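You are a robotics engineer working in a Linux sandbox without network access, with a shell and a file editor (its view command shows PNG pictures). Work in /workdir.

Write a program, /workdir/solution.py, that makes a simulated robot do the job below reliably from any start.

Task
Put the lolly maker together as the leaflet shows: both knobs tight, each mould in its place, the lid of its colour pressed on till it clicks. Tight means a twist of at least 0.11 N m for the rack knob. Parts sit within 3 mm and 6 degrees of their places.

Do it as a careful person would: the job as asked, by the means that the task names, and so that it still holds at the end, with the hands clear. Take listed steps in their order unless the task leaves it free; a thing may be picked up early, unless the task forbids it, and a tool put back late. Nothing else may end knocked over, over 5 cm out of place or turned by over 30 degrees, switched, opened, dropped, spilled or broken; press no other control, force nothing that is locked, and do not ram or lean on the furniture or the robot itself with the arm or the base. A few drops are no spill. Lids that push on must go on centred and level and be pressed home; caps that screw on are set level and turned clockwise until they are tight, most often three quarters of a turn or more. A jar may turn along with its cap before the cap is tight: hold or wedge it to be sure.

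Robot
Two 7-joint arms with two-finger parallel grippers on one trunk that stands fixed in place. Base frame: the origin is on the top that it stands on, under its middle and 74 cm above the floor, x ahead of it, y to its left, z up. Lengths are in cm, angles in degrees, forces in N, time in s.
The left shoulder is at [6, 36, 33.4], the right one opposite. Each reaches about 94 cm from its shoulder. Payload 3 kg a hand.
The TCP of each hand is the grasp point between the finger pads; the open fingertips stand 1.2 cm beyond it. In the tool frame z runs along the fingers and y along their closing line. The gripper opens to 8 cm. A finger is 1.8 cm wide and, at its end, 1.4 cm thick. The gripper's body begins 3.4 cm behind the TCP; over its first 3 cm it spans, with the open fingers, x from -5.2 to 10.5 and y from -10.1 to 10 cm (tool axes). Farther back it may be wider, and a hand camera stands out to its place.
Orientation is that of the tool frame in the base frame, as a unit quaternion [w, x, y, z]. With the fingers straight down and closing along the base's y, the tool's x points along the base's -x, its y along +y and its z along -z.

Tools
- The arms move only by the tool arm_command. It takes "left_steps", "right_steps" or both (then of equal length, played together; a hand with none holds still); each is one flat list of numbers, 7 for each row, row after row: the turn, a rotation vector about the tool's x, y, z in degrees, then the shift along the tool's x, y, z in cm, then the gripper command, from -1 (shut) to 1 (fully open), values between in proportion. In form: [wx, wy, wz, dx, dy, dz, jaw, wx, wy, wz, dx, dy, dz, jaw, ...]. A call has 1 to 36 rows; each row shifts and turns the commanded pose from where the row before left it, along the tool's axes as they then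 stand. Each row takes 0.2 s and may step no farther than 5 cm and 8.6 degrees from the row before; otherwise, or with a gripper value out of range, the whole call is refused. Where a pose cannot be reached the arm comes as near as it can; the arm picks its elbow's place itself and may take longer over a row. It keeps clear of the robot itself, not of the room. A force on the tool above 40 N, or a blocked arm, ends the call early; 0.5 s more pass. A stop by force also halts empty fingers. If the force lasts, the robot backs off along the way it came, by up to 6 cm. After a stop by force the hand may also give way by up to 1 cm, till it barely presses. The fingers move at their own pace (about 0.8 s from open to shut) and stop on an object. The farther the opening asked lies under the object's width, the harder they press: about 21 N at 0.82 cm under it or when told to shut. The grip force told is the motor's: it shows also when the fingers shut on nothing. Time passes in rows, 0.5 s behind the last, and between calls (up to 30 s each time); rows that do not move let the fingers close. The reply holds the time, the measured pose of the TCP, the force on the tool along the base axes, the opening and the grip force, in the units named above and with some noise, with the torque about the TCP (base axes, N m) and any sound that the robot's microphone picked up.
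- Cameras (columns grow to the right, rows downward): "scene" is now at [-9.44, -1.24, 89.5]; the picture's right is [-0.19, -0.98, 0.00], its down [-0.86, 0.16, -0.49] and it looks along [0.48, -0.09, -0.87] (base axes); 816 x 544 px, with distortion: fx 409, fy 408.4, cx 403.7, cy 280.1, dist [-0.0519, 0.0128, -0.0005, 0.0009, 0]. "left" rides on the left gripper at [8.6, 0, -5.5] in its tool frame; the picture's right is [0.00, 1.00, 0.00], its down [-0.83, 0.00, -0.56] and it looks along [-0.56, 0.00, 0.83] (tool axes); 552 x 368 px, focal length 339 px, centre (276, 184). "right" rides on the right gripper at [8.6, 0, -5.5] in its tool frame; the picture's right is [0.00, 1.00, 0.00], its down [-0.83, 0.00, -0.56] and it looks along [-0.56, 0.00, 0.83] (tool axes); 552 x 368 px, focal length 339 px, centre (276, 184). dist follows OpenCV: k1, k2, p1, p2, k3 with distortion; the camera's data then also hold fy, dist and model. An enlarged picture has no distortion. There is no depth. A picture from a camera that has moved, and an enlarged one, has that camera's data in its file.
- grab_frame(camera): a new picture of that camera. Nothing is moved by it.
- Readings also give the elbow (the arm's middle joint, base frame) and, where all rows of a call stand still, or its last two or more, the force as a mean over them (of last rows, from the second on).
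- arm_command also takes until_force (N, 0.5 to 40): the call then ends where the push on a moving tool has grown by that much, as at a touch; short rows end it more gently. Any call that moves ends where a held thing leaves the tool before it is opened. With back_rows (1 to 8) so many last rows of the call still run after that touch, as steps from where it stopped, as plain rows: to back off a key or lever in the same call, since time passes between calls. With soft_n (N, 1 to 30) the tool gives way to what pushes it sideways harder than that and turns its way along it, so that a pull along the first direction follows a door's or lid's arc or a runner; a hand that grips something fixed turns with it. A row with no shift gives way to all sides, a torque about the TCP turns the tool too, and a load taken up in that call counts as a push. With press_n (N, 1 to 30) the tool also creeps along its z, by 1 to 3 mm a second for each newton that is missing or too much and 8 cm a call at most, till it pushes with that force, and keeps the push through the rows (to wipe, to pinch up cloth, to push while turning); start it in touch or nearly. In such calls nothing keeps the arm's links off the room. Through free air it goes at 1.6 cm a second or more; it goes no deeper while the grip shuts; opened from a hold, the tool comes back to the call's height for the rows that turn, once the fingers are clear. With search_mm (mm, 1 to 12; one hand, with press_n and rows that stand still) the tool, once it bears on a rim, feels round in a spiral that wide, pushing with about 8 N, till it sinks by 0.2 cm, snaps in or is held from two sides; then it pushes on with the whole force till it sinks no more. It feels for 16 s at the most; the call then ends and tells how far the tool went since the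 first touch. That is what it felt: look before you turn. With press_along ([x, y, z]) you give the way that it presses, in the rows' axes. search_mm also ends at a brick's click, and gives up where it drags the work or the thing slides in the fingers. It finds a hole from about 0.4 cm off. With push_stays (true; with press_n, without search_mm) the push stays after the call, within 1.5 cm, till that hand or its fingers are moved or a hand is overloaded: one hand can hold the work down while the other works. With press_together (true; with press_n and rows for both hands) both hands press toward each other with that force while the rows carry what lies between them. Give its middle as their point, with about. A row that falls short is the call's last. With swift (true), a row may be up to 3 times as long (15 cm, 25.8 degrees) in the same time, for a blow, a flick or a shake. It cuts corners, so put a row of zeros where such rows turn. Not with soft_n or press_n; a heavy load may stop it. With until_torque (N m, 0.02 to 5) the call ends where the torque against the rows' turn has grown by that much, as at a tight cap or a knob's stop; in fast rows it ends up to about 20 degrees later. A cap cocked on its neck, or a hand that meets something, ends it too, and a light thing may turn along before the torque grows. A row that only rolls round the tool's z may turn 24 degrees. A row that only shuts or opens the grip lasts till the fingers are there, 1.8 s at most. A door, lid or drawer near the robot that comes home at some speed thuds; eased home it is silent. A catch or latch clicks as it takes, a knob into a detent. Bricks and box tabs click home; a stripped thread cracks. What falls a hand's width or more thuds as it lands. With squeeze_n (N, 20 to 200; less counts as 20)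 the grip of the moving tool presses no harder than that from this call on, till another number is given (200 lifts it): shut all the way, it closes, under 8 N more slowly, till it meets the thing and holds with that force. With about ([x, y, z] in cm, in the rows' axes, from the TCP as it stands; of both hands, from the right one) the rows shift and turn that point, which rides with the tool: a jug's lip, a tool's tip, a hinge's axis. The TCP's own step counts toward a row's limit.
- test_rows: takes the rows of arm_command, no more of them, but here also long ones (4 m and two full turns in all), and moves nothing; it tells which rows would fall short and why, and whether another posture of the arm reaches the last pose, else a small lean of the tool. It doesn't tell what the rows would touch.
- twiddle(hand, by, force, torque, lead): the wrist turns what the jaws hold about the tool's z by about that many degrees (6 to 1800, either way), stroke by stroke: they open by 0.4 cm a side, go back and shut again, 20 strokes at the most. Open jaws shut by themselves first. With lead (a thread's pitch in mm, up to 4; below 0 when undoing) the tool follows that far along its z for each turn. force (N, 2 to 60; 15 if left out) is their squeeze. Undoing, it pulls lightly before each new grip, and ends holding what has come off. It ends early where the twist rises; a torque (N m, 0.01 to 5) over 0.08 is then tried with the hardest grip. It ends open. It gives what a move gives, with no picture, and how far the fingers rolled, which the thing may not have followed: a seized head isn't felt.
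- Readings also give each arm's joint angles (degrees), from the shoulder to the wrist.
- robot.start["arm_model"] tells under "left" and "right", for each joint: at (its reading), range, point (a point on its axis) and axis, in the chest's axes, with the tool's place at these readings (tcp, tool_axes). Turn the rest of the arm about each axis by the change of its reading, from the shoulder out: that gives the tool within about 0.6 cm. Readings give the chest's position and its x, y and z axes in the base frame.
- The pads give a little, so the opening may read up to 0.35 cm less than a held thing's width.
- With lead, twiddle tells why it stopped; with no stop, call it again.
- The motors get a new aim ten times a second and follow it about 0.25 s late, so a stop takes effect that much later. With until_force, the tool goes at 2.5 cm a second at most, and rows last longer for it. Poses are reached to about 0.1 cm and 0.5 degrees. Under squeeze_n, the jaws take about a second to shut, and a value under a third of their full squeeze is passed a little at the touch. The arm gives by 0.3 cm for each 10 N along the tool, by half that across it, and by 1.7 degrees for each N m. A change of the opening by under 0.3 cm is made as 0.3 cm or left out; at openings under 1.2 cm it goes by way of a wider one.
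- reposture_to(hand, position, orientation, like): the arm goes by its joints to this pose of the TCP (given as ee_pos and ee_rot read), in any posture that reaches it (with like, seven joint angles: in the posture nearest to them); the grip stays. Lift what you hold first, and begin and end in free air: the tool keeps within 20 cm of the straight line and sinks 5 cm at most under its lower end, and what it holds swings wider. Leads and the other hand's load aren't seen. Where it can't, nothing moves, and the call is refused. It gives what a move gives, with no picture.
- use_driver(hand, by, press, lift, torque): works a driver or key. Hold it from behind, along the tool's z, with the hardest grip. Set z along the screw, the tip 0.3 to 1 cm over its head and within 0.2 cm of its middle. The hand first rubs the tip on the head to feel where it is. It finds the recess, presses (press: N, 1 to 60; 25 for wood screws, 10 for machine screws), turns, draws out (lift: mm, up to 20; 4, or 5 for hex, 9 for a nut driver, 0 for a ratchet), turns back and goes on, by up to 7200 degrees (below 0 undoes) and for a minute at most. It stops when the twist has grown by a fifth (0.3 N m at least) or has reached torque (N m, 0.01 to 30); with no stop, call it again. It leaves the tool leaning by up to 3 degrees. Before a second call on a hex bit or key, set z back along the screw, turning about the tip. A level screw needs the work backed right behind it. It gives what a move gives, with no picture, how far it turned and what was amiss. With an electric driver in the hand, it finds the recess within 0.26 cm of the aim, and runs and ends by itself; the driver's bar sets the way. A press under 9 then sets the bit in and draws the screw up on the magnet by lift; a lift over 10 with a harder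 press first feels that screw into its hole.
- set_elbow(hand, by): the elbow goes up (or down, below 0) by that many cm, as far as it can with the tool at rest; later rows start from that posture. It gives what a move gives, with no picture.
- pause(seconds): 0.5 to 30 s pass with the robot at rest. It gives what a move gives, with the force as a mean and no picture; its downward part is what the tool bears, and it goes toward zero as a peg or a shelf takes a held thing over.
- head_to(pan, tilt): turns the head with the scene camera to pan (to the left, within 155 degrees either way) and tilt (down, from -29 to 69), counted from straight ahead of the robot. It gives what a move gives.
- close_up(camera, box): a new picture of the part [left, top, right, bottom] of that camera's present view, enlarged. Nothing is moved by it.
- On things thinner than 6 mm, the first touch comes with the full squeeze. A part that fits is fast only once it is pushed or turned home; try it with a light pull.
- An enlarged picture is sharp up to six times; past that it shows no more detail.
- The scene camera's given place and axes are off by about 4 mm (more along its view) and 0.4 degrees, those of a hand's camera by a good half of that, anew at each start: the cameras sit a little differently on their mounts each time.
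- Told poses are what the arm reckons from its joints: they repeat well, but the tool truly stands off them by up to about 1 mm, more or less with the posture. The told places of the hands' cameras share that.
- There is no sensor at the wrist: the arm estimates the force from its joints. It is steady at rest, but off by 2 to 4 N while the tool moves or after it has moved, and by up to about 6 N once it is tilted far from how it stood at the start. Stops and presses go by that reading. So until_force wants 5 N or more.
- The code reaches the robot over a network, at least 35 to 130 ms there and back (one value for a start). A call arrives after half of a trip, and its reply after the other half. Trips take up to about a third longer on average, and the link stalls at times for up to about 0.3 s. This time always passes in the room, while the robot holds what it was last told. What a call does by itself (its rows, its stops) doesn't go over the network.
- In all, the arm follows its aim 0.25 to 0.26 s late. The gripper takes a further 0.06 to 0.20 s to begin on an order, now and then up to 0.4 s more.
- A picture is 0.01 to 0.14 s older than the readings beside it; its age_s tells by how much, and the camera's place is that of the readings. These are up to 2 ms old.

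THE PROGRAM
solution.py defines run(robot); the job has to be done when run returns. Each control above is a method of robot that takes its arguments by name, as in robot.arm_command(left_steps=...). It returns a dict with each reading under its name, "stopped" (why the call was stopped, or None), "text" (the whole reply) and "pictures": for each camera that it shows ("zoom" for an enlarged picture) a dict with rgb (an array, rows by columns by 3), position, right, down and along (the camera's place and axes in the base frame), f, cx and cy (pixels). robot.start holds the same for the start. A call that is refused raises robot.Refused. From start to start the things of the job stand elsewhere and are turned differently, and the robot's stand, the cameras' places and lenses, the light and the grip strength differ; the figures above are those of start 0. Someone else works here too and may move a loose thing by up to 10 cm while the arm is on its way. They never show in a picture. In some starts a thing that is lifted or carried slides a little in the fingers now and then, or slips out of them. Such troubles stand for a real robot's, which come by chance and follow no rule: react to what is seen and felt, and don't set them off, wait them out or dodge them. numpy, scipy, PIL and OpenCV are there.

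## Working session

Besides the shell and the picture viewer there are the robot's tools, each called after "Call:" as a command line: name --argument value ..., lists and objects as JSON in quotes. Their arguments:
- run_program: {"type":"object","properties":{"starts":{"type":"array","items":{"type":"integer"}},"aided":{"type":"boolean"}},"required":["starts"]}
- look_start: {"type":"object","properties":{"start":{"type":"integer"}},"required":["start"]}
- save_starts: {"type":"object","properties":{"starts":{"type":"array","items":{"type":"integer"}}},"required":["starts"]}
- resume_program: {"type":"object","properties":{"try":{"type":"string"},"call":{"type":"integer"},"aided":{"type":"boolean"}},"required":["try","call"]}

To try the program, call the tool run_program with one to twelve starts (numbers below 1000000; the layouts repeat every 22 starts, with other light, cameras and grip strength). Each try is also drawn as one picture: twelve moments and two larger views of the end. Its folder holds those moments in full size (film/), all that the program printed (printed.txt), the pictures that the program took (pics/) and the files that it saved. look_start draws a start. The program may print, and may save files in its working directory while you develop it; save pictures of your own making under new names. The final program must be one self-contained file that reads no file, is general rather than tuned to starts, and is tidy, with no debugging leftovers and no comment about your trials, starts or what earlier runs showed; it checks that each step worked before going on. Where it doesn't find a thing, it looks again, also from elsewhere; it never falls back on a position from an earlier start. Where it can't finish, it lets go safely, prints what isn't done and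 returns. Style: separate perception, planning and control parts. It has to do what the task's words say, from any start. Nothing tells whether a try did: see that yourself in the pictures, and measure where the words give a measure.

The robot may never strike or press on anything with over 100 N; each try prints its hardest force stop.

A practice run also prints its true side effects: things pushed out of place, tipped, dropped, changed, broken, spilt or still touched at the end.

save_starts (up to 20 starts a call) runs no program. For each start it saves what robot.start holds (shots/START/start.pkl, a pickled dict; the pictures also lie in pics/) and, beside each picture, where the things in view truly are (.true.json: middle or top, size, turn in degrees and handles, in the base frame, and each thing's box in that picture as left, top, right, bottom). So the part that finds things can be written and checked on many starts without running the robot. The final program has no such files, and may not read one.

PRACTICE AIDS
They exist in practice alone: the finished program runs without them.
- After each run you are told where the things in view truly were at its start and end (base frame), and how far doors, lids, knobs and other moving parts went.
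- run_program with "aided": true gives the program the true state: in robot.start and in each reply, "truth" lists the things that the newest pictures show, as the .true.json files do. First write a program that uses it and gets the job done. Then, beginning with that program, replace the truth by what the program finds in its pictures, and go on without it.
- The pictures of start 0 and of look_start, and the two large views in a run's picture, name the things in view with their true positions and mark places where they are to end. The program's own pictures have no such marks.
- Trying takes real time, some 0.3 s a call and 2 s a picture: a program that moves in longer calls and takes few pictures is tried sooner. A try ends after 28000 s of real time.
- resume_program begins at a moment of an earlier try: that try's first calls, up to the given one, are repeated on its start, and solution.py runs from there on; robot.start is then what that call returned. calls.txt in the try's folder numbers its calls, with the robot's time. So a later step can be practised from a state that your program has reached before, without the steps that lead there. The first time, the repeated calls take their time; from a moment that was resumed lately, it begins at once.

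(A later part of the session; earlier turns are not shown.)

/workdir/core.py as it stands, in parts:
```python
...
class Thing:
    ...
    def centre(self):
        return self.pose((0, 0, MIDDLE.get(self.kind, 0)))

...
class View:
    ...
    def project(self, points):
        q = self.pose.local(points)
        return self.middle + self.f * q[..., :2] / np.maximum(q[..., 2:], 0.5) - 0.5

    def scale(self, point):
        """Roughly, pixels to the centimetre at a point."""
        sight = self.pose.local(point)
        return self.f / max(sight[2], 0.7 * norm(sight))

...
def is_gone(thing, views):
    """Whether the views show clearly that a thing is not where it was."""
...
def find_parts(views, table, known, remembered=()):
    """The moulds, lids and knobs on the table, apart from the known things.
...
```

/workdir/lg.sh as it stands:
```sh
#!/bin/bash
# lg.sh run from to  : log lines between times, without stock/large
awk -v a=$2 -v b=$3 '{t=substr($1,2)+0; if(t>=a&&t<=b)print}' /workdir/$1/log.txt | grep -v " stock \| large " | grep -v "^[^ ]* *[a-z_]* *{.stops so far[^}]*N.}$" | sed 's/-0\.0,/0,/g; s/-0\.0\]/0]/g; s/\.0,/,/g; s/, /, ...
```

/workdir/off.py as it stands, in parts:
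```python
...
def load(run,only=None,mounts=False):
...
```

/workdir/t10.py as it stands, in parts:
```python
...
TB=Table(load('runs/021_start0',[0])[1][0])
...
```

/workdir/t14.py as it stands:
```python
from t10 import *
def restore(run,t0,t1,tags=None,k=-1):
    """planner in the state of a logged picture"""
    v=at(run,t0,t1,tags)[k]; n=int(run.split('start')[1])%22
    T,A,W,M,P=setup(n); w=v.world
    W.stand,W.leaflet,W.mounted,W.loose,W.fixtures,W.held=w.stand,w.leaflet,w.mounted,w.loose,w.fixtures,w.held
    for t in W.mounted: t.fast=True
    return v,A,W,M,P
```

```bash
cd /workdir; cat runs/0[0-3]*/log.txt 2>/dev/null | grep " STOP " | sed -E 's/^\[[0-9]+\] +//; s/\{.*//; s/row [0-9]+/row N/; s/left|right/H/g; s/[0-9.]+/N/g' | sort | uniq -c | sort -rn | cut -c1-220; grep -l "leant" runs/*/log.txt; grep -h "leant" runs/0[0-2]*/log.txt runs/03[0-5]*/log.txt | cut -c1-220 | head; ls t*.py; cat t11.py t12.py 2>/dev/null | head -40
```

```text
    683 arm_command STOP stopped in row N (H hand): the force on the tool changed by as much as was asked 
     84 twiddle STOP the twist at the wrist rose to the torque asked for 
     35 arm_command STOP stopped in row N (H hand): the torque grew by the amount asked 
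     22 arm_command STOP stopped in row N (H hand): the held thing H the tool 
     22 arm_command STOP stopped in row N (H hand): the force on the tool passed its limit at N N (the readings are from after the stop) (hand on the other arm) 
     21 arm_command STOP stopped in row N (H hand): the arm was blocked (forearm on something outside) 
      7 twiddle STOP the force on the tool passed its limit at N N (the readings are from after the stop) 
      7 arm_command STOP stopped in row N (H hand): it sank and bears again, or is held from two sides 
      6 arm_command STOP stopped in row N (H hand): the force on the tool changed by as much as was asked; the commanded pose now lies on the row's line, as far along as the tool got 
      5 reposture_to STOP stopped (H hand): the force on the tool passed its limit at N N (the readings are from after the stop) 
      5 arm_command STOP stopped in row N (H hand): the force on the tool passed its limit at N N (the readings are from after the stop) 
      3 arm_command STOP stopped in row N (H hand): the arm was blocked (arm near the robot's body) 
      2 reposture_to STOP stopped (H hand): the held thing H the tool 
      1 twiddle STOP the grip shut on nothing 
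      1 twiddle STOP it turns too hard, or the strokes slip, at about N N m 
      1 reposture_to STOP stopped (H hand): the arm was blocked (arm near the robot's body) 
      1 reposture_to STOP stopped (H hand): the arm was blocked 
      1 arm_command STOP stopped in row N (H hand): the held thing H the tool; the commanded pose is now the measured one 
      1 arm_command STOP stopped in row N (H hand): the arm was blocked (upper arm on the other arm) 
      1 arm_command STOP stopped in row N (H hand): the arm was blocked (hand on the other arm) 
runs/024_start65/log.txt
runs/025_start0/log.txt
runs/034_start108/log.txt
runs/036_start157/log.txt
runs/036_start168/log.txt
[966]     arm_command STOP stopped in row 2 (right hand): the arm was blocked (upper arm on the other arm) {'the left forearm leant on something, up to 19 N': '', 'stops so far': 1}
[300]     arm_command STOP stopped in row 1 (left hand): the arm was blocked (hand on the other arm) {'the left upper arm leant on something, up to 28 N': ''}
[2392]     reposture_to STOP stopped (left hand): the arm was blocked {'the left upper arm leant on something, up to 20 N': ''}
t1.py
t10.py
t11.py
t12.py
t13.py
t14.py
t15.py
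t16.py
t17.py
t18.py
t19.py
t2.py
t20.py
t21.py
t22.py
t23.py
t24.py
t25.py
t26.py
t27.py
t28.py
t29.py
t3.py
t30.py
t31.py
t4.py
t5.py
t6.py
t7.py
t8.py
t9.py
from t10 import *
import re
T,A,W,M,P=setup(0); C=A.chains
def pairs(h,q,oq):
    a,b=C[h],C[other_hand(h)]; A_,B=a.balls(np.array(q,float))[0],b.balls(np.array(oq,float))[0]
    D=norm(A_[:,None]-B)-a.radii[:,None]-b.radii
    out=sorted((round(D[np.ix_(a.link==i,b.link==j)].min(),1),i,j) for i in range(8) for j in range(8))[:3]
    m=distance_to(MAST,A_,30)-a.radii; m[a.link<2]=99
    S=norm(A_[:,None]-A_)-a.radii[:,None]-a.radii; s=min((round(S[np.ix_(a.link==i,a.link==j)].min(),1),i,j) for i in (5,6,7) for j in (0,1,2))
    return [tuple(map(float,o)) for o in out],'mast',round(m.min(),1),int(a.link[m.argmin()]),'self',tuple(map(float,s))
if __name__=='__main__':
    hq=C['left'].shifted(vec(25.89,15.02,0.23,131.29,-0.1,33.69,-130.18)[None],(4.1-C['left'].pose(vec(25.89,15.02,0.23,131.29,-0.1,33.69,-130.18)).p[2])*Z)[0][0]; print(hq)
    for q in ([-11.2,-18.5,55.7,144,6.9,57,-170.3],[-14.2,2.5,62.4,141.1,-15.2,52.5,-172.5],[-17.9,7.97,66.86,140.24,-21,52.12,-172.49],[-21.06,35.53,73.47,136.36,-51.57,45.33,-173.11]): print(q,*pairs('right',q,hq))
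    print()
    for q in ([18.3,42.8,47.5,93.8,-21.9,68.3,-128.2],[51.25,56.4,35.29,69.71,-32.51,63.52,-113.86],[37.5,66.2,58.7,70.2,-53.8,72.2,-107.2],[34.9,68.8,66.0,69.7,-59.5,76.9,-105.7],[33.4,81.5,84.8,66.3,-79.9,91.1,-95.9],[63.61,48.06,13.49,65.72,-15.25,66.52,-101.34]): print(q,*pairs('left',q,M.PARKED))
from t11 import *
import json
R=[json.loads(l) for f in sorted(glob.glob('runs/025_start*/probes.txt')) for l in open(f)]
if __name__=='__main__':
  for r in sorted(R,key=lambda r:(r['why'].split(': ')[1][:30],r['kind'])):
    p=pairs(r['h'],r['q'],r['oq']); print(r['kind'][:3],r['why'].split('meet ')[1].split(';')[0][:14],' '.join(f'{a:.1f}:{int(i)}{int(j)}' for a,i,j in p[0]),'m',p[2],p[3],'s',p[5][0],f'{int(p[5][1])}{int(p[5][2])}','b',r.get('back'))
```

```bash
cd /workdir; ./lg.sh runs/036_start168 645 700 200; echo; ./lg.sh runs/036_start160 330 480 200; ./lg.sh runs/036_start154 330 480 200
```

```text
[646] reposture_to {'hardest press of base,trunk or arm so far': '43 N'}
[647] reposture_to {'hardest press of base,trunk or arm so far': '43 N'}
[647] {'hardest press of base,trunk or arm so far': '43 N'}
[649] reposture_to {'hardest press of base,trunk or arm so far': '43 N'}
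[649] stand [0,-0.15,0] -0.06 sup 0.96 0.85
[649] mounted 2 loose 13
[649] STEP the right knob
[649] pick knob [51.64,40.42,0.75] tilt 0.0 left place 16 2.64 4.84 cost 4.11 [-9.2,10.99,2.14,134.3,6.25,50.03,14.51]
[659] reposture_to {'hardest press of base,trunk or arm so far': '43 N'}
[660] {'hardest press of base,trunk or arm so far': '43 N'}
[660] confirm knob [51.64,40.42,0.75] shift 0.03 sup 1.0 1.0 share 0.79
[660] joint [51.65,40.42,0.76] tilt 0.0 sup 0.99
[662] {'hardest press of base,trunk or arm so far': '43 N'}
[665] {'hardest press of base,trunk or arm so far': '43 N'}
[665] advance left short [-0.03,-0.03,0] force [0,-0.5,3.2]
[666] {'hardest press of base,trunk or arm so far': '43 N'}
[666] closed left gap 2.59 for 2.64 force [-0.3,-0.8,1.9]
[669] {'hardest press of base,trunk or arm so far': '43 N'}
[669] held [0.03,-0.01,-0.06] [-0.01,0.18,-0.01] sup 0.86 0.6 gap 2.59
[669] STEP the right knob
[669] place left [55.04,12.22,6.4] tilt 15.82 4.04 cost 0.96 [15.41,22.21,9.83,115.59,0.26,57.82,14.33]
[671] reposture_to STOP stopped (left hand): the held thing left the tool {'heard': 'thud','hardest press of base,trunk or arm so far': '43 N'}
[671] TROUBLE the knob slipped out of the left hand 
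[674] reposture_to {'hardest press of base,trunk or arm so far': '43 N'}
[675] {'hardest press of base,trunk or arm so far': '43 N'}
[679] reposture_to {'hardest press of base,trunk or arm so far': '43 N'}
[680] {'hardest press of base,trunk or arm so far': '43 N'}
[682] reposture_to {'hardest press of base,trunk or arm so far': '43 N'}
[684] reposture_to {'hardest press of base,trunk or arm so far': '43 N'}
[688] reposture_to {'hardest press of base,trunk or arm so far': '43 N'}
[689] {'hardest press of base,trunk or arm so far': '43 N'}
[692] reposture_to {'hardest press of base,trunk or arm so far': '43 N'}
[692] {'hardest press of base,trunk or arm so far': '43 N'}
[692] stand [-0.09,-0.07,-0.01] 0.24 sup 0.93 0.58
[692] mounted 2 loose 13
[692] STEP the right knob
[692] pick knob [61.38,36.04,0.74] tilt 0.0 left place 0 2.64 4.84 cost 3.52 [-13.19,18.45,12.96,126.52,-7,35.66,-63.19]

[340] advance left short [-0.04,0.03,-0.03] force [-0.6,-0.3,-1.5]
[356] stand [0.16,-0.01,0.0] -0.14 sup 0.97 0.9
[356] mounted 1 loose 14
[356] SABOTAGE [86.45,31.54,1.05] 180.0 ('left',-150,np.float64(20.77))
[367] confirm knob [86.45,31.54,0.75] shift 0.02 sup 1.0 1.0 share 0.79
[367] joint [86.45,31.53,0.76] tilt 0.0 sup 0.99
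[372] advance left short [0.02,0.02,-0.05] force [0.5,0.1,0.2]
[373] closed left gap 2.58 for 2.64 force [0.6,-0.2,0.6]
[376] set down left [65.16,4.25,1.74]
[389] STOP row 27 (left hand): force 
[389] advance left short [-0.08,0.01,-0.33] force [0.4,0.3,0.3]
[416] stand [-0.18,0,0] 0.13 sup 0.98 0.59
[416] mounted 1 loose 13
[416] missing 1 sweep False [[46.44,1.69,0.0]]
[433] stand [0,0,-0.02] -0.01 sup 0.96 0.68
[433] mounted 1 loose 13
[433] SABOTAGE DONE
[433] pick knob [65.33,4.4,0.75] tilt 0.0 left place 0 2.64 4.84 cost 3.31 [-4.58,42.3,38.32,96.96,-31.9,52.15,-102.39]
[447] confirm knob [65.33,4.4,0.75] shift 0.02 sup 1.0 1.0 share 0.82
[447] joint [65.35,4.4,0.75] tilt 0.0 sup 1.0
[451] advance left short [-0.03,-0.04,0.05] force [0.5,0.7,0.1]
[452] closed left gap 2.58 for 2.64 force [0.4,0.8,0.3]
[456] held [-0.01,0.01,-0.05] [0.02,0.5,-0.01] sup 0.79 0.58 gap 2.58
[456] STEP the left knob
[456] place left [40.5,-7.33,6.21] tilt 0.5 4.04 cost 1.2 [-8.69,35.23,61.4,123.4,-43.26,47.53,-143.13]
[459] stand [0.05,0.07,0] -0.03 sup 0.95 0.62
[459] held [0.01,0,0.0] [0.01,-0.02,0] sup 0.93 0.58 gap 2.58
[463] advance left short [0.05,0.01,0.03] force [-1,-1,0.5]
[463] stand [0.02,0,0.0] -0.09 sup 0.91 0.35
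[463] held [0,0,-0.02] [0.02,0.1,0] sup 0.93 0.53 gap 2.58
[463] OFFSET [0.02,0.12,0.0]
[470] STOP row 10 (left hand): force 
[470] sunk [0,-0.01,0.68] force [-1,-0.3,-2.4]
[474] stand [-0.02,0.08,0] -0.04 sup 0.95 0.62
[474] seated knob [0,-0.01,0.59] tilt 0.04 sup 0.92 0.79
[474] STEP the left knob
[474] STEP the right knob
[474] TROUBLE no knob for it is to be found 
[478] stand [0.14,-0.07,0.0] -0.02 sup 0.95 0.85
[478] mounted 2 loose 12
[478] missing 1 sweep False [[46.63,1.77,0.0]]
[333] stand [-0.01,-0.03,0.0] 0.01 sup 0.93 0.58
[333] mounted 1 loose 14
[333] SABOTAGE [80.27,17.82,1.85] 180.0 ('left',-135,np.float64(20.72))
[345] confirm knob [80.27,17.82,1.55] shift 0.1 sup 1.0 1.0 share 0.74
[345] joint [80.26,17.79,1.56] tilt 0.0 sup 1.0
[350] advance left short [0.03,0.02,0] force [3.1,-0.6,-0.3]
[351] closed left gap 0.0 for 2.64 force [3.2,-0.4,-0.5]
[355] TROUBLE the left hand has missed the knob 
[374] stand [-0.04,-0.04,-0.02] -0.04 sup 0.96 0.83
[374] mounted 1 loose 13
[374] missing 1 sweep False [[46.46,0.21,0.0]]
[389] stand [-0.02,0.03,-0.03] 0.02 sup 0.95 0.85
[389] mounted 1 loose 13
[389] STEP the left knob
[389] pick knob [43.81,17.88,1.29] tilt 89.99 left move -45 2.64 4.84 cost 20.17 [6.4,13.16,4.84,135.14,38.96,66.11,29.27]
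[403] confirm knob [43.81,17.88,1.29] shift 0.14 sup 1.0 1.0 share 0.64
[403] joint [43.81,17.95,1.26] tilt 91.36 sup 1.0
[409] advance left short [-0.01,-0.07,0.02] force [0.6,0.3,0.7]
[410] closed left gap 2.45 for 2.64 force [0.2,0.4,0.8]
[413] held [-0.09,0,-0.11] [-0.02,1.36,0.02] sup 1.0 0.44 gap 2.45
[413] STEP the left knob
[413] set down left [44.21,18.28,1.7]
[430] advance left short [-0.03,-0.01,0.06] force [1.2,0.9,-0.1]
[458] stand [0.05,0.02,0] 0.03 sup 0.9 0.58
[458] mounted 1 loose 14
[458] STEP the left knob
[458] pick knob [72.62,11.78,1.55] tilt 0.0 left place 0 2.64 4.84 cost 3.34 [16.78,40.93,3.98,87.69,-3.32,51.5,-32.96]
[472] confirm knob [72.62,11.78,1.55] shift 0.05 sup 1.0 1.0 share 0.68
[472] joint [72.65,11.79,1.55] tilt 0.0 sup 1.0
[476] advance left short [0.04,0,0.01] force [2.4,-0.6,-0.6]
[478] closed left gap 2.65 for 2.64 force [2.5,-0.7,-0.6]
```

View /workdir/runs/036_start160/film.png

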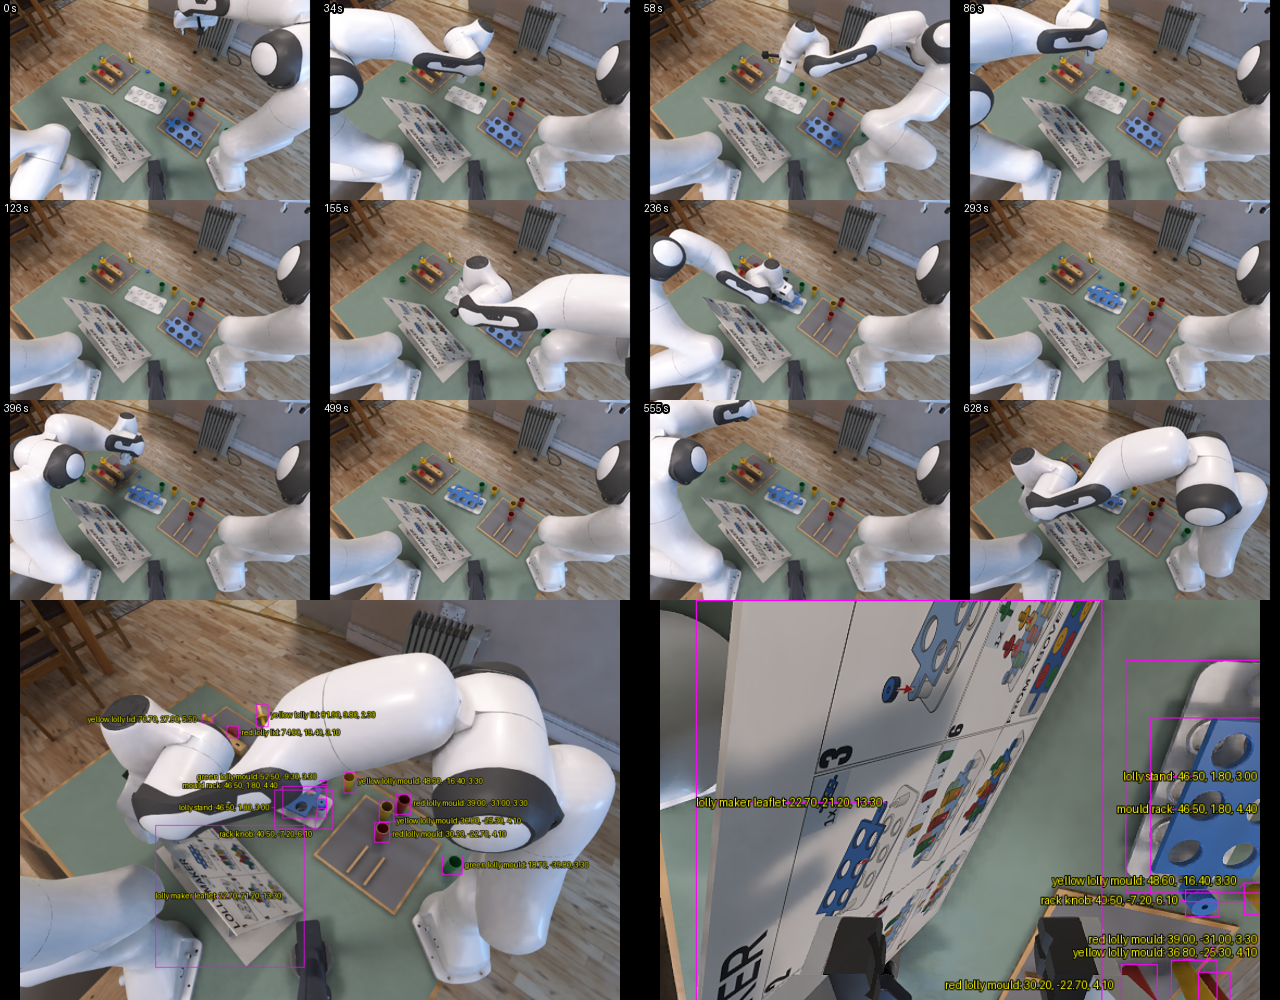

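```bash
cd /workdir; grep "stock knob\|set down\|SABOTAGE\|missing\|mounted" runs/036_start160/log.txt | cut -c1-150; python - <<'E'
import pickle
T=pickle.load(open('runs/036_start160/truth.pkl','rb')); print(type(T)); print(str(T)[:300])
E
ls runs/036_start160/k | wc -l; cat devtail.py devhead.py | head -70
```

```text
[167]   stock knob [69.13, -1.5, 0.75] tilt 0.0 head -150.32
[167]   stock knob [86.45, 31.54, 0.75] tilt 0.0 head -102.25
[167] mounted 0 loose 15
[239] SABOTAGE [69.13, -1.5, 1.05] 180.0 ('right', -135, np.float64(18.560981929358388))
[261] set down right [65.16, 3.28, 1.7]
[301]   stock knob [86.45, 31.54, 0.75] tilt 0.0 head -102.25
[301]   stock knob [64.86, 4.25, 1.26] tilt 90.04 head -90.25
[301] mounted 1 loose 14
[301] SABOTAGE [64.86, 3.95, 1.26] 89.96 ('left', -60, np.float64(22.013992880740265))
[320] set down left [47.48, 43.57, 1.83]
[356]   stock knob [86.45, 31.54, 0.75] tilt 0.0 head -102.25
[356]   stock knob [47.23, 43.81, 0.74] tilt 0.0 head -12.64
[356] mounted 1 loose 14
[356] SABOTAGE [86.45, 31.54, 1.05] 180.0 ('left', -150, np.float64(20.777425324805428))
[376] set down left [65.16, 4.25, 1.74]
[416]   stock knob [65.33, 4.39, 0.75] tilt 0.0 head -14.08
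[416] mounted 1 loose 13
[416] missing 1 sweep False [[46.44, 1.69, 0.0]]
[433]   stock knob [65.33, 4.4, 0.75] tilt 0.0 head -12.52
[433] mounted 1 loose 13
[433] SABOTAGE DONE
[478] mounted 2 loose 12
[478] missing 1 sweep False [[46.63, 1.77, 0.0]]
[490] mounted 2 loose 12
[499] mounted 2 loose 12
[499] missing 1 sweep False [[46.63, 1.76, 0.0]]
[510] mounted 2 loose 12
[510] missing 1 sweep True [[18.16, -35.75, 0.0], [43.16, 39.25, 0.0], [58.16, 59.25, 0.0], [83.95, 34.51, 0.0], [18.5, 40.25, 0.0], [34.83, 57.91, 0.
<class 'NoneType'>
None
99


def _cmp(T,parts):
    out=[]; used=set()
    for t in T:
        if not any(k in t['name'] for k in ('mould','lid','knob')) or 'rack' in t['name'].split()[-1]: continue
        c=vec(*t['centre']); k=[p for p in parts if p.kind in t['name'] and (p.colour in t['name'] or p.kind=='knob')]
        p=min(k,key=lambda p:norm(p.centre-c),default=None)
        if p is None or norm(p.centre-c)>.45 or abs(p.pose.tilt-t['tilt'])>6: out.append(f"BAD {t['name']} {np.round(c,1)} T{t['tilt']} got {p and np.round(p.centre,1)} {p and round(p.pose.tilt)}")
        if p is not None and norm(p.centre-c)<3: used.add(p)
    return out+[f'EXTRA {p} {np.round(p.centre,1)} {p.pose.tilt:.0f}' for p in parts if p not in used and p.kind!='rack']


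def _begin(robot,job):
    _LOG[0]=open('log.txt','w'); _pickle.dump(robot.start.get('truth'),open('truth.pkl','wb')); _JOB[0]=job
_JOB=[None]
import time as _time, pickle as _pickle
_LOG=[None]; _T=[0.0]; _T0=_time.time()
def log(*a):
    import numpy as np
    s=' '.join(str(np.round(x,2).tolist()) if isinstance(x,(np.ndarray,float,np.floating)) else str(x) for x in a)
    if _LOG[0]: _LOG[0].write(f'[{_T[0]:.0f}] {s}\n'); _LOG[0].flush()
    else: print(s)
_N=[0]; _TAG=['']; _TRUTH=[None]
def _keep(view,picture,name,mask):
    import os,cv2
    os.makedirs('k',exist_ok=True); view.n=_N[0]; _N[0]+=1
    p={k:v for k,v in picture.items() if k!='rgb'}
    p.update(cam=name,mask=mask,tag=_TAG[0],t=_T[0],mount=(view.camera.mount.p,view.camera.mount.R),tint=view.camera.tint,png=cv2.imencode('.png',picture['rgb'])[1])
    w=_JOB[0].world; f=lambda t:(t.kind,t.colour,t.pose.p,t.pose.R); p['world']=dict(stand=w.stand and f(w.stand),mounted=[*map(f,w.mounted)],loose=[*map(f,w.loose)],fixtures=[*map(f,w.fixtures)],held={h:f(t) for h,t in w.held.items()},leaflet=w.leaflet and f(w.leaflet),tools={h:(_JOB[0].arms.pose(h).p,_JOB[0].arms.pose(h).R) for h in ('left','right')})
    _pickle.dump(p,open(f'k/{view.n:03d}.pkl','wb'))
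_VERB=[0]
```

```bash
cd /workdir; sed -n 75,460p src/12_search.py
```

```text
def evidence(view, material, known=()):
    """Per pixel, the evidence for and against a material; what may merely hide it counts as neither."""
    covers = {*PART_COLOURS, "wood" if material in PART_COLOURS else material} - {material}
    found = view.maps[material]
    if material in COLOURS:    # glints leave gaps in the colour
        found = cv2.morphologyEx(found, cv2.MORPH_CLOSE, np.ones((7, 7), np.uint8))
    against = np.clip(1 - found - 0.85 * sum(view.maps[name] for name in covers), 0, 1)
    return np.dstack([found, against]) * unaccounted(view, known)[..., None]


class Area:
    """A grid of cells over part of the table, on which the views' evidence is added up."""

    def __init__(self, corners, cell):
        self.low, self.cell = np.min(corners, 0)[:2], cell
        self.size = tuple(int(n) + 1 for n in np.ptp(corners, axis=0)[:2] / cell)

    def votes(self, views, images, z):
        total = 0
        for view, image in zip(views, images):
            lens = np.array([[view.f, 0, view.middle[0] - 0.5], [0, view.f, view.middle[1] - 0.5], [0, 0, 1]])
            plane = np.transpose([self.cell * X, self.cell * Y, vec(*self.low, z) - view.pose.p])
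            total = total + cv2.warpPerspective(image, lens @ view.pose.R.T @ plane, self.size,
                                                flags=cv2.INTER_LINEAR | cv2.WARP_INVERSE_MAP)
        return total[..., 0], total[..., 1]

    def place(self, row, column):
        return self.low + self.cell * np.stack([column, row], -1)


def level_template(boxes, z, holes=(), band=99.0):
    """Points at one height inside the boxes (no deeper than band), and points just outside them."""
    points = np.stack(np.meshgrid(*[np.arange(-16.1, 16.1, 0.5)] * 2, [z]), -1).reshape(-1, 3)
    gap = distance_to([Box(Pose(box.pose.p * (1, 1, 0)), (*box.half[:2], 99)) for box in boxes], points)
    gap = np.max([gap, -band - gap, *(BORE - norm(points[:, :2] - hole) for hole in holes)], 0)
    return points[gap < -0.1], points[(gap > 0.3) & (gap < 1.3)]


def leaflet_template():
    def grid(xs, ys):
        return np.array([(x, y, 0.0) for x in xs for y in ys])
    across, beside, heights = range(-20, 21, 2), (-23.5, -22.5, 22.5, 23.5), (3, 12, 21, 28.5)
    return (np.vstack([LEAFLET_FACE(grid(across, heights)), grid(across, (1, 9, 17.5))]),
            np.vstack([LEAFLET_FACE(grid(across, [31.5])), LEAFLET_FACE(grid(beside, heights)),
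                       grid(across, (-1.5, 20.5)), grid(beside, (1, 9, 17.5))]))


# For each large thing: its material, its template, and the angle after which it looks the same.
RIM = level_template(SOLIDS["tray"], TRAY_TOP, band=TRAY_RIM)
TEMPLATES = {"stand": ("white", level_template(SOLIDS["stand"][:1], PLATE_TOP), 180),
             "rack": ("blue", level_template(SOLIDS["rack"][:2], RACK_THICK, SEATS), 180),
             "tray": ("wood", RIM, 180),
             "holders": ("wood", [np.vstack(p) for p in zip(RIM, level_template(SOLIDS["holders"], HOLDER_TOP))], 360),
             "leaflet": ("grey", leaflet_template(), 360)}
ATTACHED = {"holders": [Thing("tray", "wood", HOME)]}


def views_of(point, views, most=6):
    """The views that show a point best."""
    showing = [view for view in views if view.shows(view.project(point[None]))[0]]
    return sorted(showing, key=lambda view: -view.scale(point))[:most]


def find_large(kind, views, table, known=(), heights=(0.0,)):
    """The best fit of a large thing, from the places where its template matches best; or None."""
    material, (inside, outside), period = TEMPLATES[kind]
    area = Area(table.corners, 1.0 if kind == "leaflet" else 0.5)
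    images = [evidence(view, material, known) for view in views]
    points = np.vstack([inside, outside])
    weights = np.repeat([0.5 / len(inside), -0.5 / len(outside)], [len(inside), len(outside)])
    half = int(norm(points[:, :2]).max() / area.cell) + 1
    places = area.place(*np.indices(area.size[::-1]))
    on_table, peaks = table.room(places) > 0, []
    for height in heights:
        levels = {z: area.votes(views, images, z + height) for z in np.unique(points[:, 2])}
        for yaw in np.arange(0, period, 3):
            cells = np.rint(points @ turn(Z, yaw).T / area.cell).astype(int) + half
            score = 0
            for z, (yes, no) in levels.items():
                kernel, here = np.zeros((2 * half + 1,) * 2, np.float32), points[:, 2] == z
                np.add.at(kernel, (cells[here, 1], cells[here, 0]), weights[here])
                score = score + cv2.filter2D((yes - no) / (yes + no + 0.5), -1, kernel, borderType=cv2.BORDER_CONSTANT)
            peak = np.unravel_index((score * on_table).argmax(), score.shape)
            peaks.append((score[peak], flat_pose(*places[peak], height, yaw)))
    fits, least = [], max(0.2, 0.7 * max(score for score, _ in peaks))
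    while peaks and len(fits) < 4:
        score, pose = max(peaks, key=lambda peak: peak[0])
        if score < least:
            break
        peaks = [(s, p) for s, p in peaks if norm(p.p - pose.p) > 5 or abs((p.yaw - pose.yaw + 45) % period - 45) > 15]
        found = fit(Thing(kind, material, pose), views_of(pose.p, views), LEVEL if kind == "rack" else RESTING,
                    (1.2, 0.8, 0.5, 0.3, 0.2), known, ATTACHED.get(kind, ()))
        fits.append((score + found.support, found))
        log("  large", kind, pose.p, pose.yaw, score, "->", found.thing.pose.p, found.thing.pose.yaw, found.support, found.seen)  #DEV
    return max(fits, key=lambda entry: entry[0])[1] if fits else None


def rings(*radii_and_heights):
    return np.vstack([circle(radius, z, 6 if radius else 1) for radius, z in radii_and_heights])


# For each small part: points inside it, points just outside it, and the tilts at which to look for it.
PROBES = {"mould": (rings((0.9, 0.5), (1.1, 3.3), (1.3, 6.1)),
                    rings((2.3, 1.0), (2.6, 5.6), (0, -1.0), (0, 7.6)), (0, 25, 55, 78, 90, 180)),
          "lid": (rings((1.6, 0.2), *((0, z) for z in (3, 2.2, 1.4, 0.2, -1, -1.8, -2.6, -3.4, -4.2))),
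                  rings((2.0, 2.6), (1.8, -3.0), (3.0, 0.2), (0, 4.6), (0, -6.0)), (0, 15, 45, 70, 85, 100, 115, 130, 155)),
          "knob": (rings((0.9, 0.45), (0.9, 1.15)), rings((2.1, 0.75), (0, -0.9), (0, 2.4)), (0, 30, 60, 90))}


def guesses(kind, volume, area, anchors, count):
    """The poses of a part that agree best with the voted volume, all different."""
    inside, outside, tilts = PROBES[kind]
    points = np.vstack([inside, outside]) - (0, 0, MIDDLE[kind] * (kind != "lid"))
    weights = np.repeat([1 / len(inside), -0.35 / len(outside)], [len(inside), len(outside)])
    axes = np.array([direction(heading, tilt) for tilt in tilts for heading in range(0, 360, 20 if tilt % 180 else 360)])
    offsets = np.rint([points @ swing(Z, axis).T / area.cell for axis in axes]).astype(int)[..., ::-1]
    pad = np.abs(offsets).max()
    padded = np.pad(volume, pad, constant_values=-1)
    strides = np.array(padded.strides) // padded.itemsize
    starts = (anchors + pad) @ strides
    scores = np.array([padded.ravel()[starts[:, None] + offset @ strides] @ weights for offset in offsets])
    places = np.column_stack([area.place(anchors[:, 1], anchors[:, 2]), (anchors[:, 0] + 0.5) * area.cell])
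    found = []
    for _ in range(count):
        a, k = np.unravel_index(scores.argmax(), scores.shape)
        if scores[a, k] < 0.2:
            break
        found.append(axis_pose(places[k] - axes[a] * MIDDLE[kind] * (kind != "lid"), axes[a]))
        scores[np.ix_(angle_between(axes, axes[a]) < 40, norm(places - places[k]) < 2.2)] = -9
    return found


def is_possible(part, others):
    """Whether a part could be there: above the table, and inside nothing but a hole made for it."""
    inside = PROBES[part.kind][0]
    lowest = {"lid": 0.0, "mould": 5.0}.get(part.kind, -9) if part.pose.tilt < 25 else -9
    return (part.pose(inside)[:, 2].min() > -0.2
            and distance_to(solids_of(others), part.pose(inside[inside[:, 2] > lowest])).min() > -0.3)


def hole_marks(view, points):
    """How clearly the view shows a knob's hole, a small dark spot in blue, at each of the points (0 to 1)."""
    uv = view.project(points)
    ring = uv[:, None] + circle(0.6 * view.scale(points.mean(0)), 0, 8)[:, :2]
    contrast = sample(view.maps["bright"], ring).min(1) - sample(view.maps["bright"], uv[None])[0]
    return np.clip(contrast, 0, 1) * sample(view.maps["blue"], ring).min(1) * view.shows(uv)


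def by_its_hole(found, views, around):
    """A knob's outline says little about its axis; if its hole shows somewhere else, it is fitted afresh from there."""
    knob, middle = found.thing, MIDDLE["knob"]
    axes = np.array([direction(heading, tilt) for tilt in range(5, 120, 10)
                     for heading in np.arange(0, 360, 10 / np.sin(np.radians(tilt)))])
    marks = sum(hole_marks(view, knob.centre + middle * axes) * (axes @ unit(view.pose.p - knob.centre) > 0.3) for view in views)
    axis = unit((marks > 0.8 * marks.max()) @ axes)
    if marks.max() < max(0.9, 0.4 * len(views)) or abs(axis @ knob.pose.axis) > np.cos(np.radians(25)):
        return found
    afresh = fit(knob.at(axis_pose(knob.centre - middle * axis, axis)), views, around=around)
    return afresh if afresh.support > found.support - 0.15 else found


def knobs_on_rack(stand, views):
    """The knobs on the mounted rack, blue on blue: on a stud one shows by its outline, elsewhere by its hole."""
    def near(point):
        return [view for view in views_of(point, views) if view.scale(point) > 8]

    def knob_at(x, y, z):
        return Thing("knob", "blue", stand.pose @ Pose((x, y, z)))

    around = [stand, Thing("rack", "blue", stand.pose @ Pose((0, 0, POST_TOP)))]
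    fits = [max((fit(knob, near(knob.centre), UPRIGHT_ON_STAND, around=around)
                 for knob in (knob_at(*at, RACK_TOP + height) for height in (0, THREAD_START))), key=lambda found: found.support)
            for at in STUDS]
    knobs = [found.thing for found in fits if found.good and found.thing.pose.p[2] > RACK_TOP + KNOB_LOWEST]
    places = np.stack(np.meshgrid(*(np.arange(-half, half, 0.12) for half in SOLIDS["rack"][0].half[:2]), [RACK_TOP]), -1).reshape(-1, 3)
    marks = np.zeros(len(places)) + sum(hole_marks(view, stand.pose(places + KNOB_HEIGHT * Z)) for view in near(stand.centre))
    return knobs + [knob_at(*places[marks.argmax()])] * int(marks.max() > 1.4)


def refine(part, views, around, freedom=FREE):
    """Fits a part; it is taken to stand on end, on the table or a tray, if that fits about as well.

    Which way round a knob is shows only from the side; otherwise it is upright unless known not to be.
    """
    found, is_knob = fit(part, views, freedom, around=around), part.kind == "knob"
    up = -1 if is_knob and part.pose.tilt > 170 else 1
    if is_knob and found.support:
        found = by_its_hole(found, views, around)
        rise = up * found.thing.pose.axis[2]
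        if rise < 0.6:
            other = fit(turned_over(found.thing), views, freedom, around=around)
            found = other if rise < -0.6 or other.support > found.support else found
    part = found.thing
    if angle_between(part.pose.axis, up * Z) < (25 if is_knob else 10):
        middle = MIDDLE.get(part.kind, 0)
        height = middle + TRAY_TOP * (part.centre[2] > middle + TRAY_TOP / 2)
        rests = abs(height - part.centre[2]) < 0.5
        rot = turn(Z, part.pose.yaw) @ turn(X, 90 - 90 * up)
        standing = part.at(Pose((*part.centre[:2], (height if rests else part.centre[2]) - up * middle), rot))
        standing = fit(standing, views, RESTING if rests else LEVEL, (0.5, 0.3, 0.2, 0.12), around)
        if standing.support > found.support - 0.06:
            found = standing
    return Fit(replace(found.thing, views=tuple(views)), found.support, found.seen)


def explained(part, views, images):
    """How much fresh colour (square cm, summed over the views) the part accounts for, and what share of it that is."""
    gain = size = 0.0
    for view, image in zip(views, images):
        if view.shows(view.project(part.centre[None]))[0]:
            yes, no = image[view.silhouette(part.solids) > 0].sum(0) / max(view.scale(part.centre), 9) ** 2
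            gain, size = gain + yes - 1.5 * no, size + yes + no + min(view.scale(part.centre) / 9, 1) ** 2
    return gain, gain / max(size, 1e-6)


def is_gone(thing, views):
    """Whether the views show clearly that a thing is not where it was."""
    images = []
    for view in views:
        image, doubt = evidence(view, thing.colour), 2 * int(view.camera.slack * view.scale(thing.centre)) + 3
        kernel = np.ones((doubt, doubt), np.uint8)
        images.append(np.dstack([cv2.dilate(image[..., 0], kernel), cv2.erode(image[..., 1], kernel)]))
    return explained(thing, views, images)[1] < -0.25


def propose(colour, views, images, area, table):
    """Guesses at the parts of one colour, a few for each lump in the voted volume."""
    yes, no = np.swapaxes([area.votes(views, images, z) for z in np.arange(0.25, 11, 0.5)], 0, 1)
    volume = np.maximum((yes - 2.5 * no) / (yes + no + 0.7), -1)
    solid = (volume > 0.2) & (yes > 1.2) & (table.room(area.place(*np.indices(yes.shape[1:]))) > -3)
    labels, count = ndimage.label(solid, np.ones((3, 3, 3)))
    weights = ndimage.sum(yes, labels, range(1, count + 1))
    lumps = [np.argwhere(labels == k + 1) for k in np.argsort(-weights)[:8] if weights[k] > 15]
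    return [Thing(kind, colour, pose) for lump in lumps for kind in (("knob",) if colour == "blue" else ("mould", "lid"))
            for pose in guesses(kind, volume, area, lump[::len(lump) // 1500 + 1], 4)]


def find_parts(views, table, known, remembered=()):
    """The moulds, lids and knobs on the table, apart from the known things.

    Remembered parts that the views show well compete with fresh guesses; the others stay unless they are gone.
    """
    area = Area(table.corners, 0.5)
    remembered = [part for part in remembered if not is_gone(part, views)]
    found = [part for part in remembered if sum(view.scale(part.centre) > 9 for view in views_of(part.centre, views)) < 2]
    for colour in PART_COLOURS:
        own = [part for part in remembered if part.colour == colour and part not in found]
        tried, fits = [], []

        def fresh_evidence():
            same = [thing for thing in (*known, *found) if thing.colour == colour or thing.kind == "leaflet"]
            return [evidence(view, colour, same) for view in views]

        images = fresh_evidence()
        for _ in range(3):
            before = len(found)
            for guess in own + propose(colour, views, images, area, table):
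                if not any(guess.kind == old.kind and norm(guess.centre - old.centre) < 0.6
                           and angle_between(guess.pose.axis, old.pose.axis) < 10 for old in tried):
                    tried.append(guess)
                    fits.append(refine(guess, views_of(guess.centre, views, 5), [*known, *found]))
            while True:
                rated = [(*explained(f.thing, views, images), f) for f in fits
                         if f.support > 0.3 and is_possible(f.thing, [*known, *found])]
                rated = [(gain * (0.5 + f.support), f) for gain, share, f in rated if gain > 5 and share > (0.15 if f.good else 0.35)]
                fits = [f for _, f in rated]
                if not rated:
                    break
                found.append(max(rated, key=lambda entry: entry[0])[1].thing)
                if _VERB[0]: _g, _f = max(rated, key=lambda entry: entry[0]); log("  part", _f.thing, _f.thing.centre, "tilt", _f.thing.pose.tilt, "gain", _g, "share", explained(_f.thing, views, images)[1], "sup", _f.support, len(tried))  #DEV
                images = fresh_evidence()
            if len(found) == before:
                break
        for part in own:
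            if is_possible(part, found):
                found.append(part)
    return found


def slid_poses(thing, tool, views, around, count=3):
    """The poses to which a thing may have slid and swung between the pads that agree best with the views."""
    inside, outside, _ = PROBES[thing.kind]
    weights = np.repeat([1 / len(inside), -0.35 / len(outside)], [len(inside), len(outside)])
    held, ticks = tool.inverse() @ thing.pose, np.arange(-2.8, 2.9, 0.4)
    shifts, swings = map(np.array, zip(*(((x, 0, z), swung) for x in ticks for z in ticks for swung in range(-100, 101, 10))))
    rots = turn(Y, swings[:, None])
    uv = [view.project(tool(held(np.vstack([inside, outside])) @ np.swapaxes(rots, 1, 2) + shifts[:, None])) for view in views]
    alike = [other for other in around if other.colour == thing.colour]
    scores = sum((sample(evidence(view, thing.colour, alike), at) @ (1, -1) * view.shows(at)) @ weights
                 for view, at in zip(views, uv)) - norm(shifts) / 30 - np.abs(swings) / 600
    scores[distance_to(thing.at(held).solids, np.einsum("nij,ni->nj", rots, 0.3 * Z - shifts)) > 1.0] = -9
    poses = []
    for _ in range(count):
        k = scores.argmax()
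        poses.append(tool @ Pose(shifts[k], rots[k]) @ held)
        scores[(norm(shifts - shifts[k]) < 1.0) & (np.abs(swings - swings[k]) < 25)] = -9
    return poses


# How far one view may show a held thing off its grip: cm along, degrees about (across it, the closing line, its axis).
# A mould's outline says little about its distance, so at first it is only let slide along its axis.
PLAY = {"rack": (0.3, 0.04, 0.5, 0.7, 6, 0.7), "knob": (0.1, 0.02, 0.3, 0.3, 6, 0.3),
        "mould": (0.012, 0.04, 0.5, 0.7, 5, 0.7), "lid": (0.3, 0.04, 0.5, 0.7, 5, 40)}
WIDE_PLAY = {"rack": (0.6, 0.4, 1, 9, 9, 2), "knob": (0.3, 0.05, 0.3, 1, 6, 0.3),
             "mould": (0.3, 0.12, 0.5, 2.5, 6, 0.7), "lid": (0.3, 0.12, 0.5, 2.5, 6, 40)}
SMALL_SLIPS = ((0.6, 0), (0, 18), (0, -18), (0.4, 40), (0.4, -40))    # cm down, degrees swung


def find_held(thing, tool, views, around):
    """Fits a thing that is held at the tool: between the pads it can slide and swing, and the thin rack can tip.

    The farther a fit lies from the grip, the better it has to be.
    """
    def best_from(poses, play):
        fits, hinge = [], tool.R[:, 1]
        for pose, roll in itertools.product(poses, (0, 90) if thing.kind == "lid" else (0,)):
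            across = unit(np.cross(hinge, pose.axis + 0.01 * tool.axis))
            fits.append(fit(thing.at(pose @ flat_pose(0, 0, 0, roll)), views, play, (0.6, 0.4, 0.25, 0.15, 0.1), around,
                            axes=np.column_stack([across, hinge, np.cross(across, hinge)])))
        return max(fits, key=lambda found: found.sureness)

    def slipped(down, swung, tipped=0):
        return tool.shifted(-down * Z) @ Pose(R=turn(Y, swung) @ turn(X, tipped)) @ tool.inverse() @ thing.pose

    play = (PLAY if len(views) == 1 else WIDE_PLAY)[thing.kind]
    best = best_from([thing.pose], play)
    if best.support < 0.75 and best.seen > 0.08:
        found = best_from([slipped(*slip) for slip in SMALL_SLIPS], play)
        best = found if found.sureness > max(0.65, best.support + 0.2) else best
    if best.sureness < 0.65 and thing.kind != "knob":
        starts = ([slipped(0.2, swung, tipped) for swung in range(-20, 21, 10) for tipped in range(-20, 21, 10)]
                  if thing.kind == "rack" else [thing.pose, *slid_poses(thing, tool, views, around)])
        found = best_from(starts, WIDE_PLAY[thing.kind])
        best = found if found.sureness > max(0.85, best.sureness + 0.3) and found.seen > 0.2 else best
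    return best


def shows_mouth(mould, lid, view):
    """Whether the bright rim and dark inside of a mould show at its place, under a lid that is held over it."""
    rim = view.project(mould.pose(circle(1.55, MOULD_HEIGHT, 60)))
    inward = unit(rim.mean(0) - rim)
    free = sample(unaccounted(view, [lid]), rim[None])[0] > 0
    found = find_edges(view, "bright", rim[free], inward[free], 0.25 * view.scale(mould.centre))[1]
    log("  mouth?", free.sum(), found.mean())  #DEV
    return bool(found.mean() > 0.65)


PLAN_PANEL = (5.5, 21.0, 0.0, 9.0)


def read_plan(view, leaflet):
    """The colour for each seat, from the leaflet's drawing of the finished maker from above; or None."""
    left, right, bottom, top = PLAN_PANEL
    step = 0.05
    panel = np.stack(np.meshgrid(np.arange(left, right, step), np.arange(bottom, top, step), [0.0]), -1)[:, :, 0]
    uv = view.project((leaflet.pose @ LEAFLET_FACE)(panel))
    discs = []
    for colour in COLOURS:
        patch = ndimage.binary_fill_holes((sample(view.maps[colour], uv) > 0.5) & view.shows(uv))
        patch = cv2.morphologyEx(patch.astype(np.uint8), cv2.MORPH_OPEN, np.ones((9, 9), np.uint8))
        _, _, stats, middles = cv2.connectedComponentsWithStats(patch)
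        discs += [(*(middle * step), colour) for stat, middle in zip(stats[1:], middles[1:])
                  if 1.4 < stat[cv2.CC_STAT_AREA] * step ** 2 < 5.0 and stat[2:4].max() * step < 2.7]
    discs.sort(key=lambda disc: -disc[1])
    rows = [sorted(discs[:3]), sorted(discs[3:])]
    if len(discs) != len(SEATS) or any(np.ptp([disc[1] for disc in row]) > 1.0 for row in rows):
        return None
    return [disc[2] for row in rows for disc in row]


def stripe_side(stand, views):
    """+1 or -1 for the side of the stand, along its y, that bears the blue stripe; 0 if neither shows it."""
    blue = {}
    for side in (-1, 1):
        band = stand.pose(np.array([(x, 5.85 * side, z) for x in np.arange(-4, 4.1, 0.5) for z in (0.3, 0.4, 0.5)]))
        facing = [view for view in views if unit(stand.pose.local(view.pose.p) - (0, 5.8 * side, 0))[1] * side > 0.2]
        blue[side] = max([(sample(view.maps["blue"], view.project(band)[None]) * view.shows(view.project(band))).mean()
                          for view in facing], default=0.0)
    side = max(blue, key=blue.get)
    log("  stripe", blue)  #DEV
    return side if blue[side] > 0.15 + 2 * blue[-side] else 0
```

```bash
cd /workdir; cat > _a.py <<'E'
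from t14 import *
import resource
run='runs/036_start160'
V=at(run,390,416); print([(v.n,v.t,v.tag,v.camera.name) for v in V])
w=V[-1].world; k=[t for t in w.loose if t.kind=='knob']; print([(t.centre) for t in k])
for v in V:
    print(v.n, v.project(k[0].centre[None]), is_gone(k[0],[v]), round(v.scale(k[0].centre),1))
V=at(run,500,628); print(len(V),resource.getrusage(0).ru_maxrss/1e3)
w=V[-1].world; t=time.time()
P=find_parts(V,TB,w.standing,w.loose); print(time.time()-t,resource.getrusage(0).ru_maxrss/1e3)
for p in P: print(p,p.centre)
E
python _a.py; free -m
```

```text
[(56, 396.1, 'survey', 'left'), (57, 401.7, 'survey', 'left'), (58, 404.8, 'survey', 'scene'), (59, 404.8, 'survey', 'scene'), (60, 412.5, 'survey', 'left'), (61, 416.2, 'survey', 'left')]
[array([47.23, 43.81,  0.74])]
56 [[-773.71 -471.72]] False 11.2
57 [[1151.9  -170.83]] False 10.7
58 [[179.22 285.27]] True 4.5
59 [[167.37 315.84]] True 5.9
60 [[245.36 407.  ]] False 6.2
61 [[-46.04 295.96]] False 8.1
24 566.724
16.87238883972168 581.256
red mould [ 38.96 -31.08   3.3 ]
yellow mould [ 36.78 -25.35   4.11]
yellow lid [81.89  9.71  2.38]
red mould [ 30.21 -22.71   4.1 ]
red lid [66.07 27.82  5.51]
red lid [73.96 19.37  3.16]
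yellow lid [76.64 27.84  5.5 ]
yellow mould [ 48.6  -16.48   3.3 ]
green mould [ 18.75 -39.82   3.31]
green mould [52.51 -9.32  3.3 ]
green lid [65.5  41.64  2.31]
green lid [71.34 33.06  5.29]
knob [47.27 43.84  0.74]
               total        used        free      shared  buff/cache   available
Mem:            3984         353        3456          13         418        3631
Swap:              0           0           0
```

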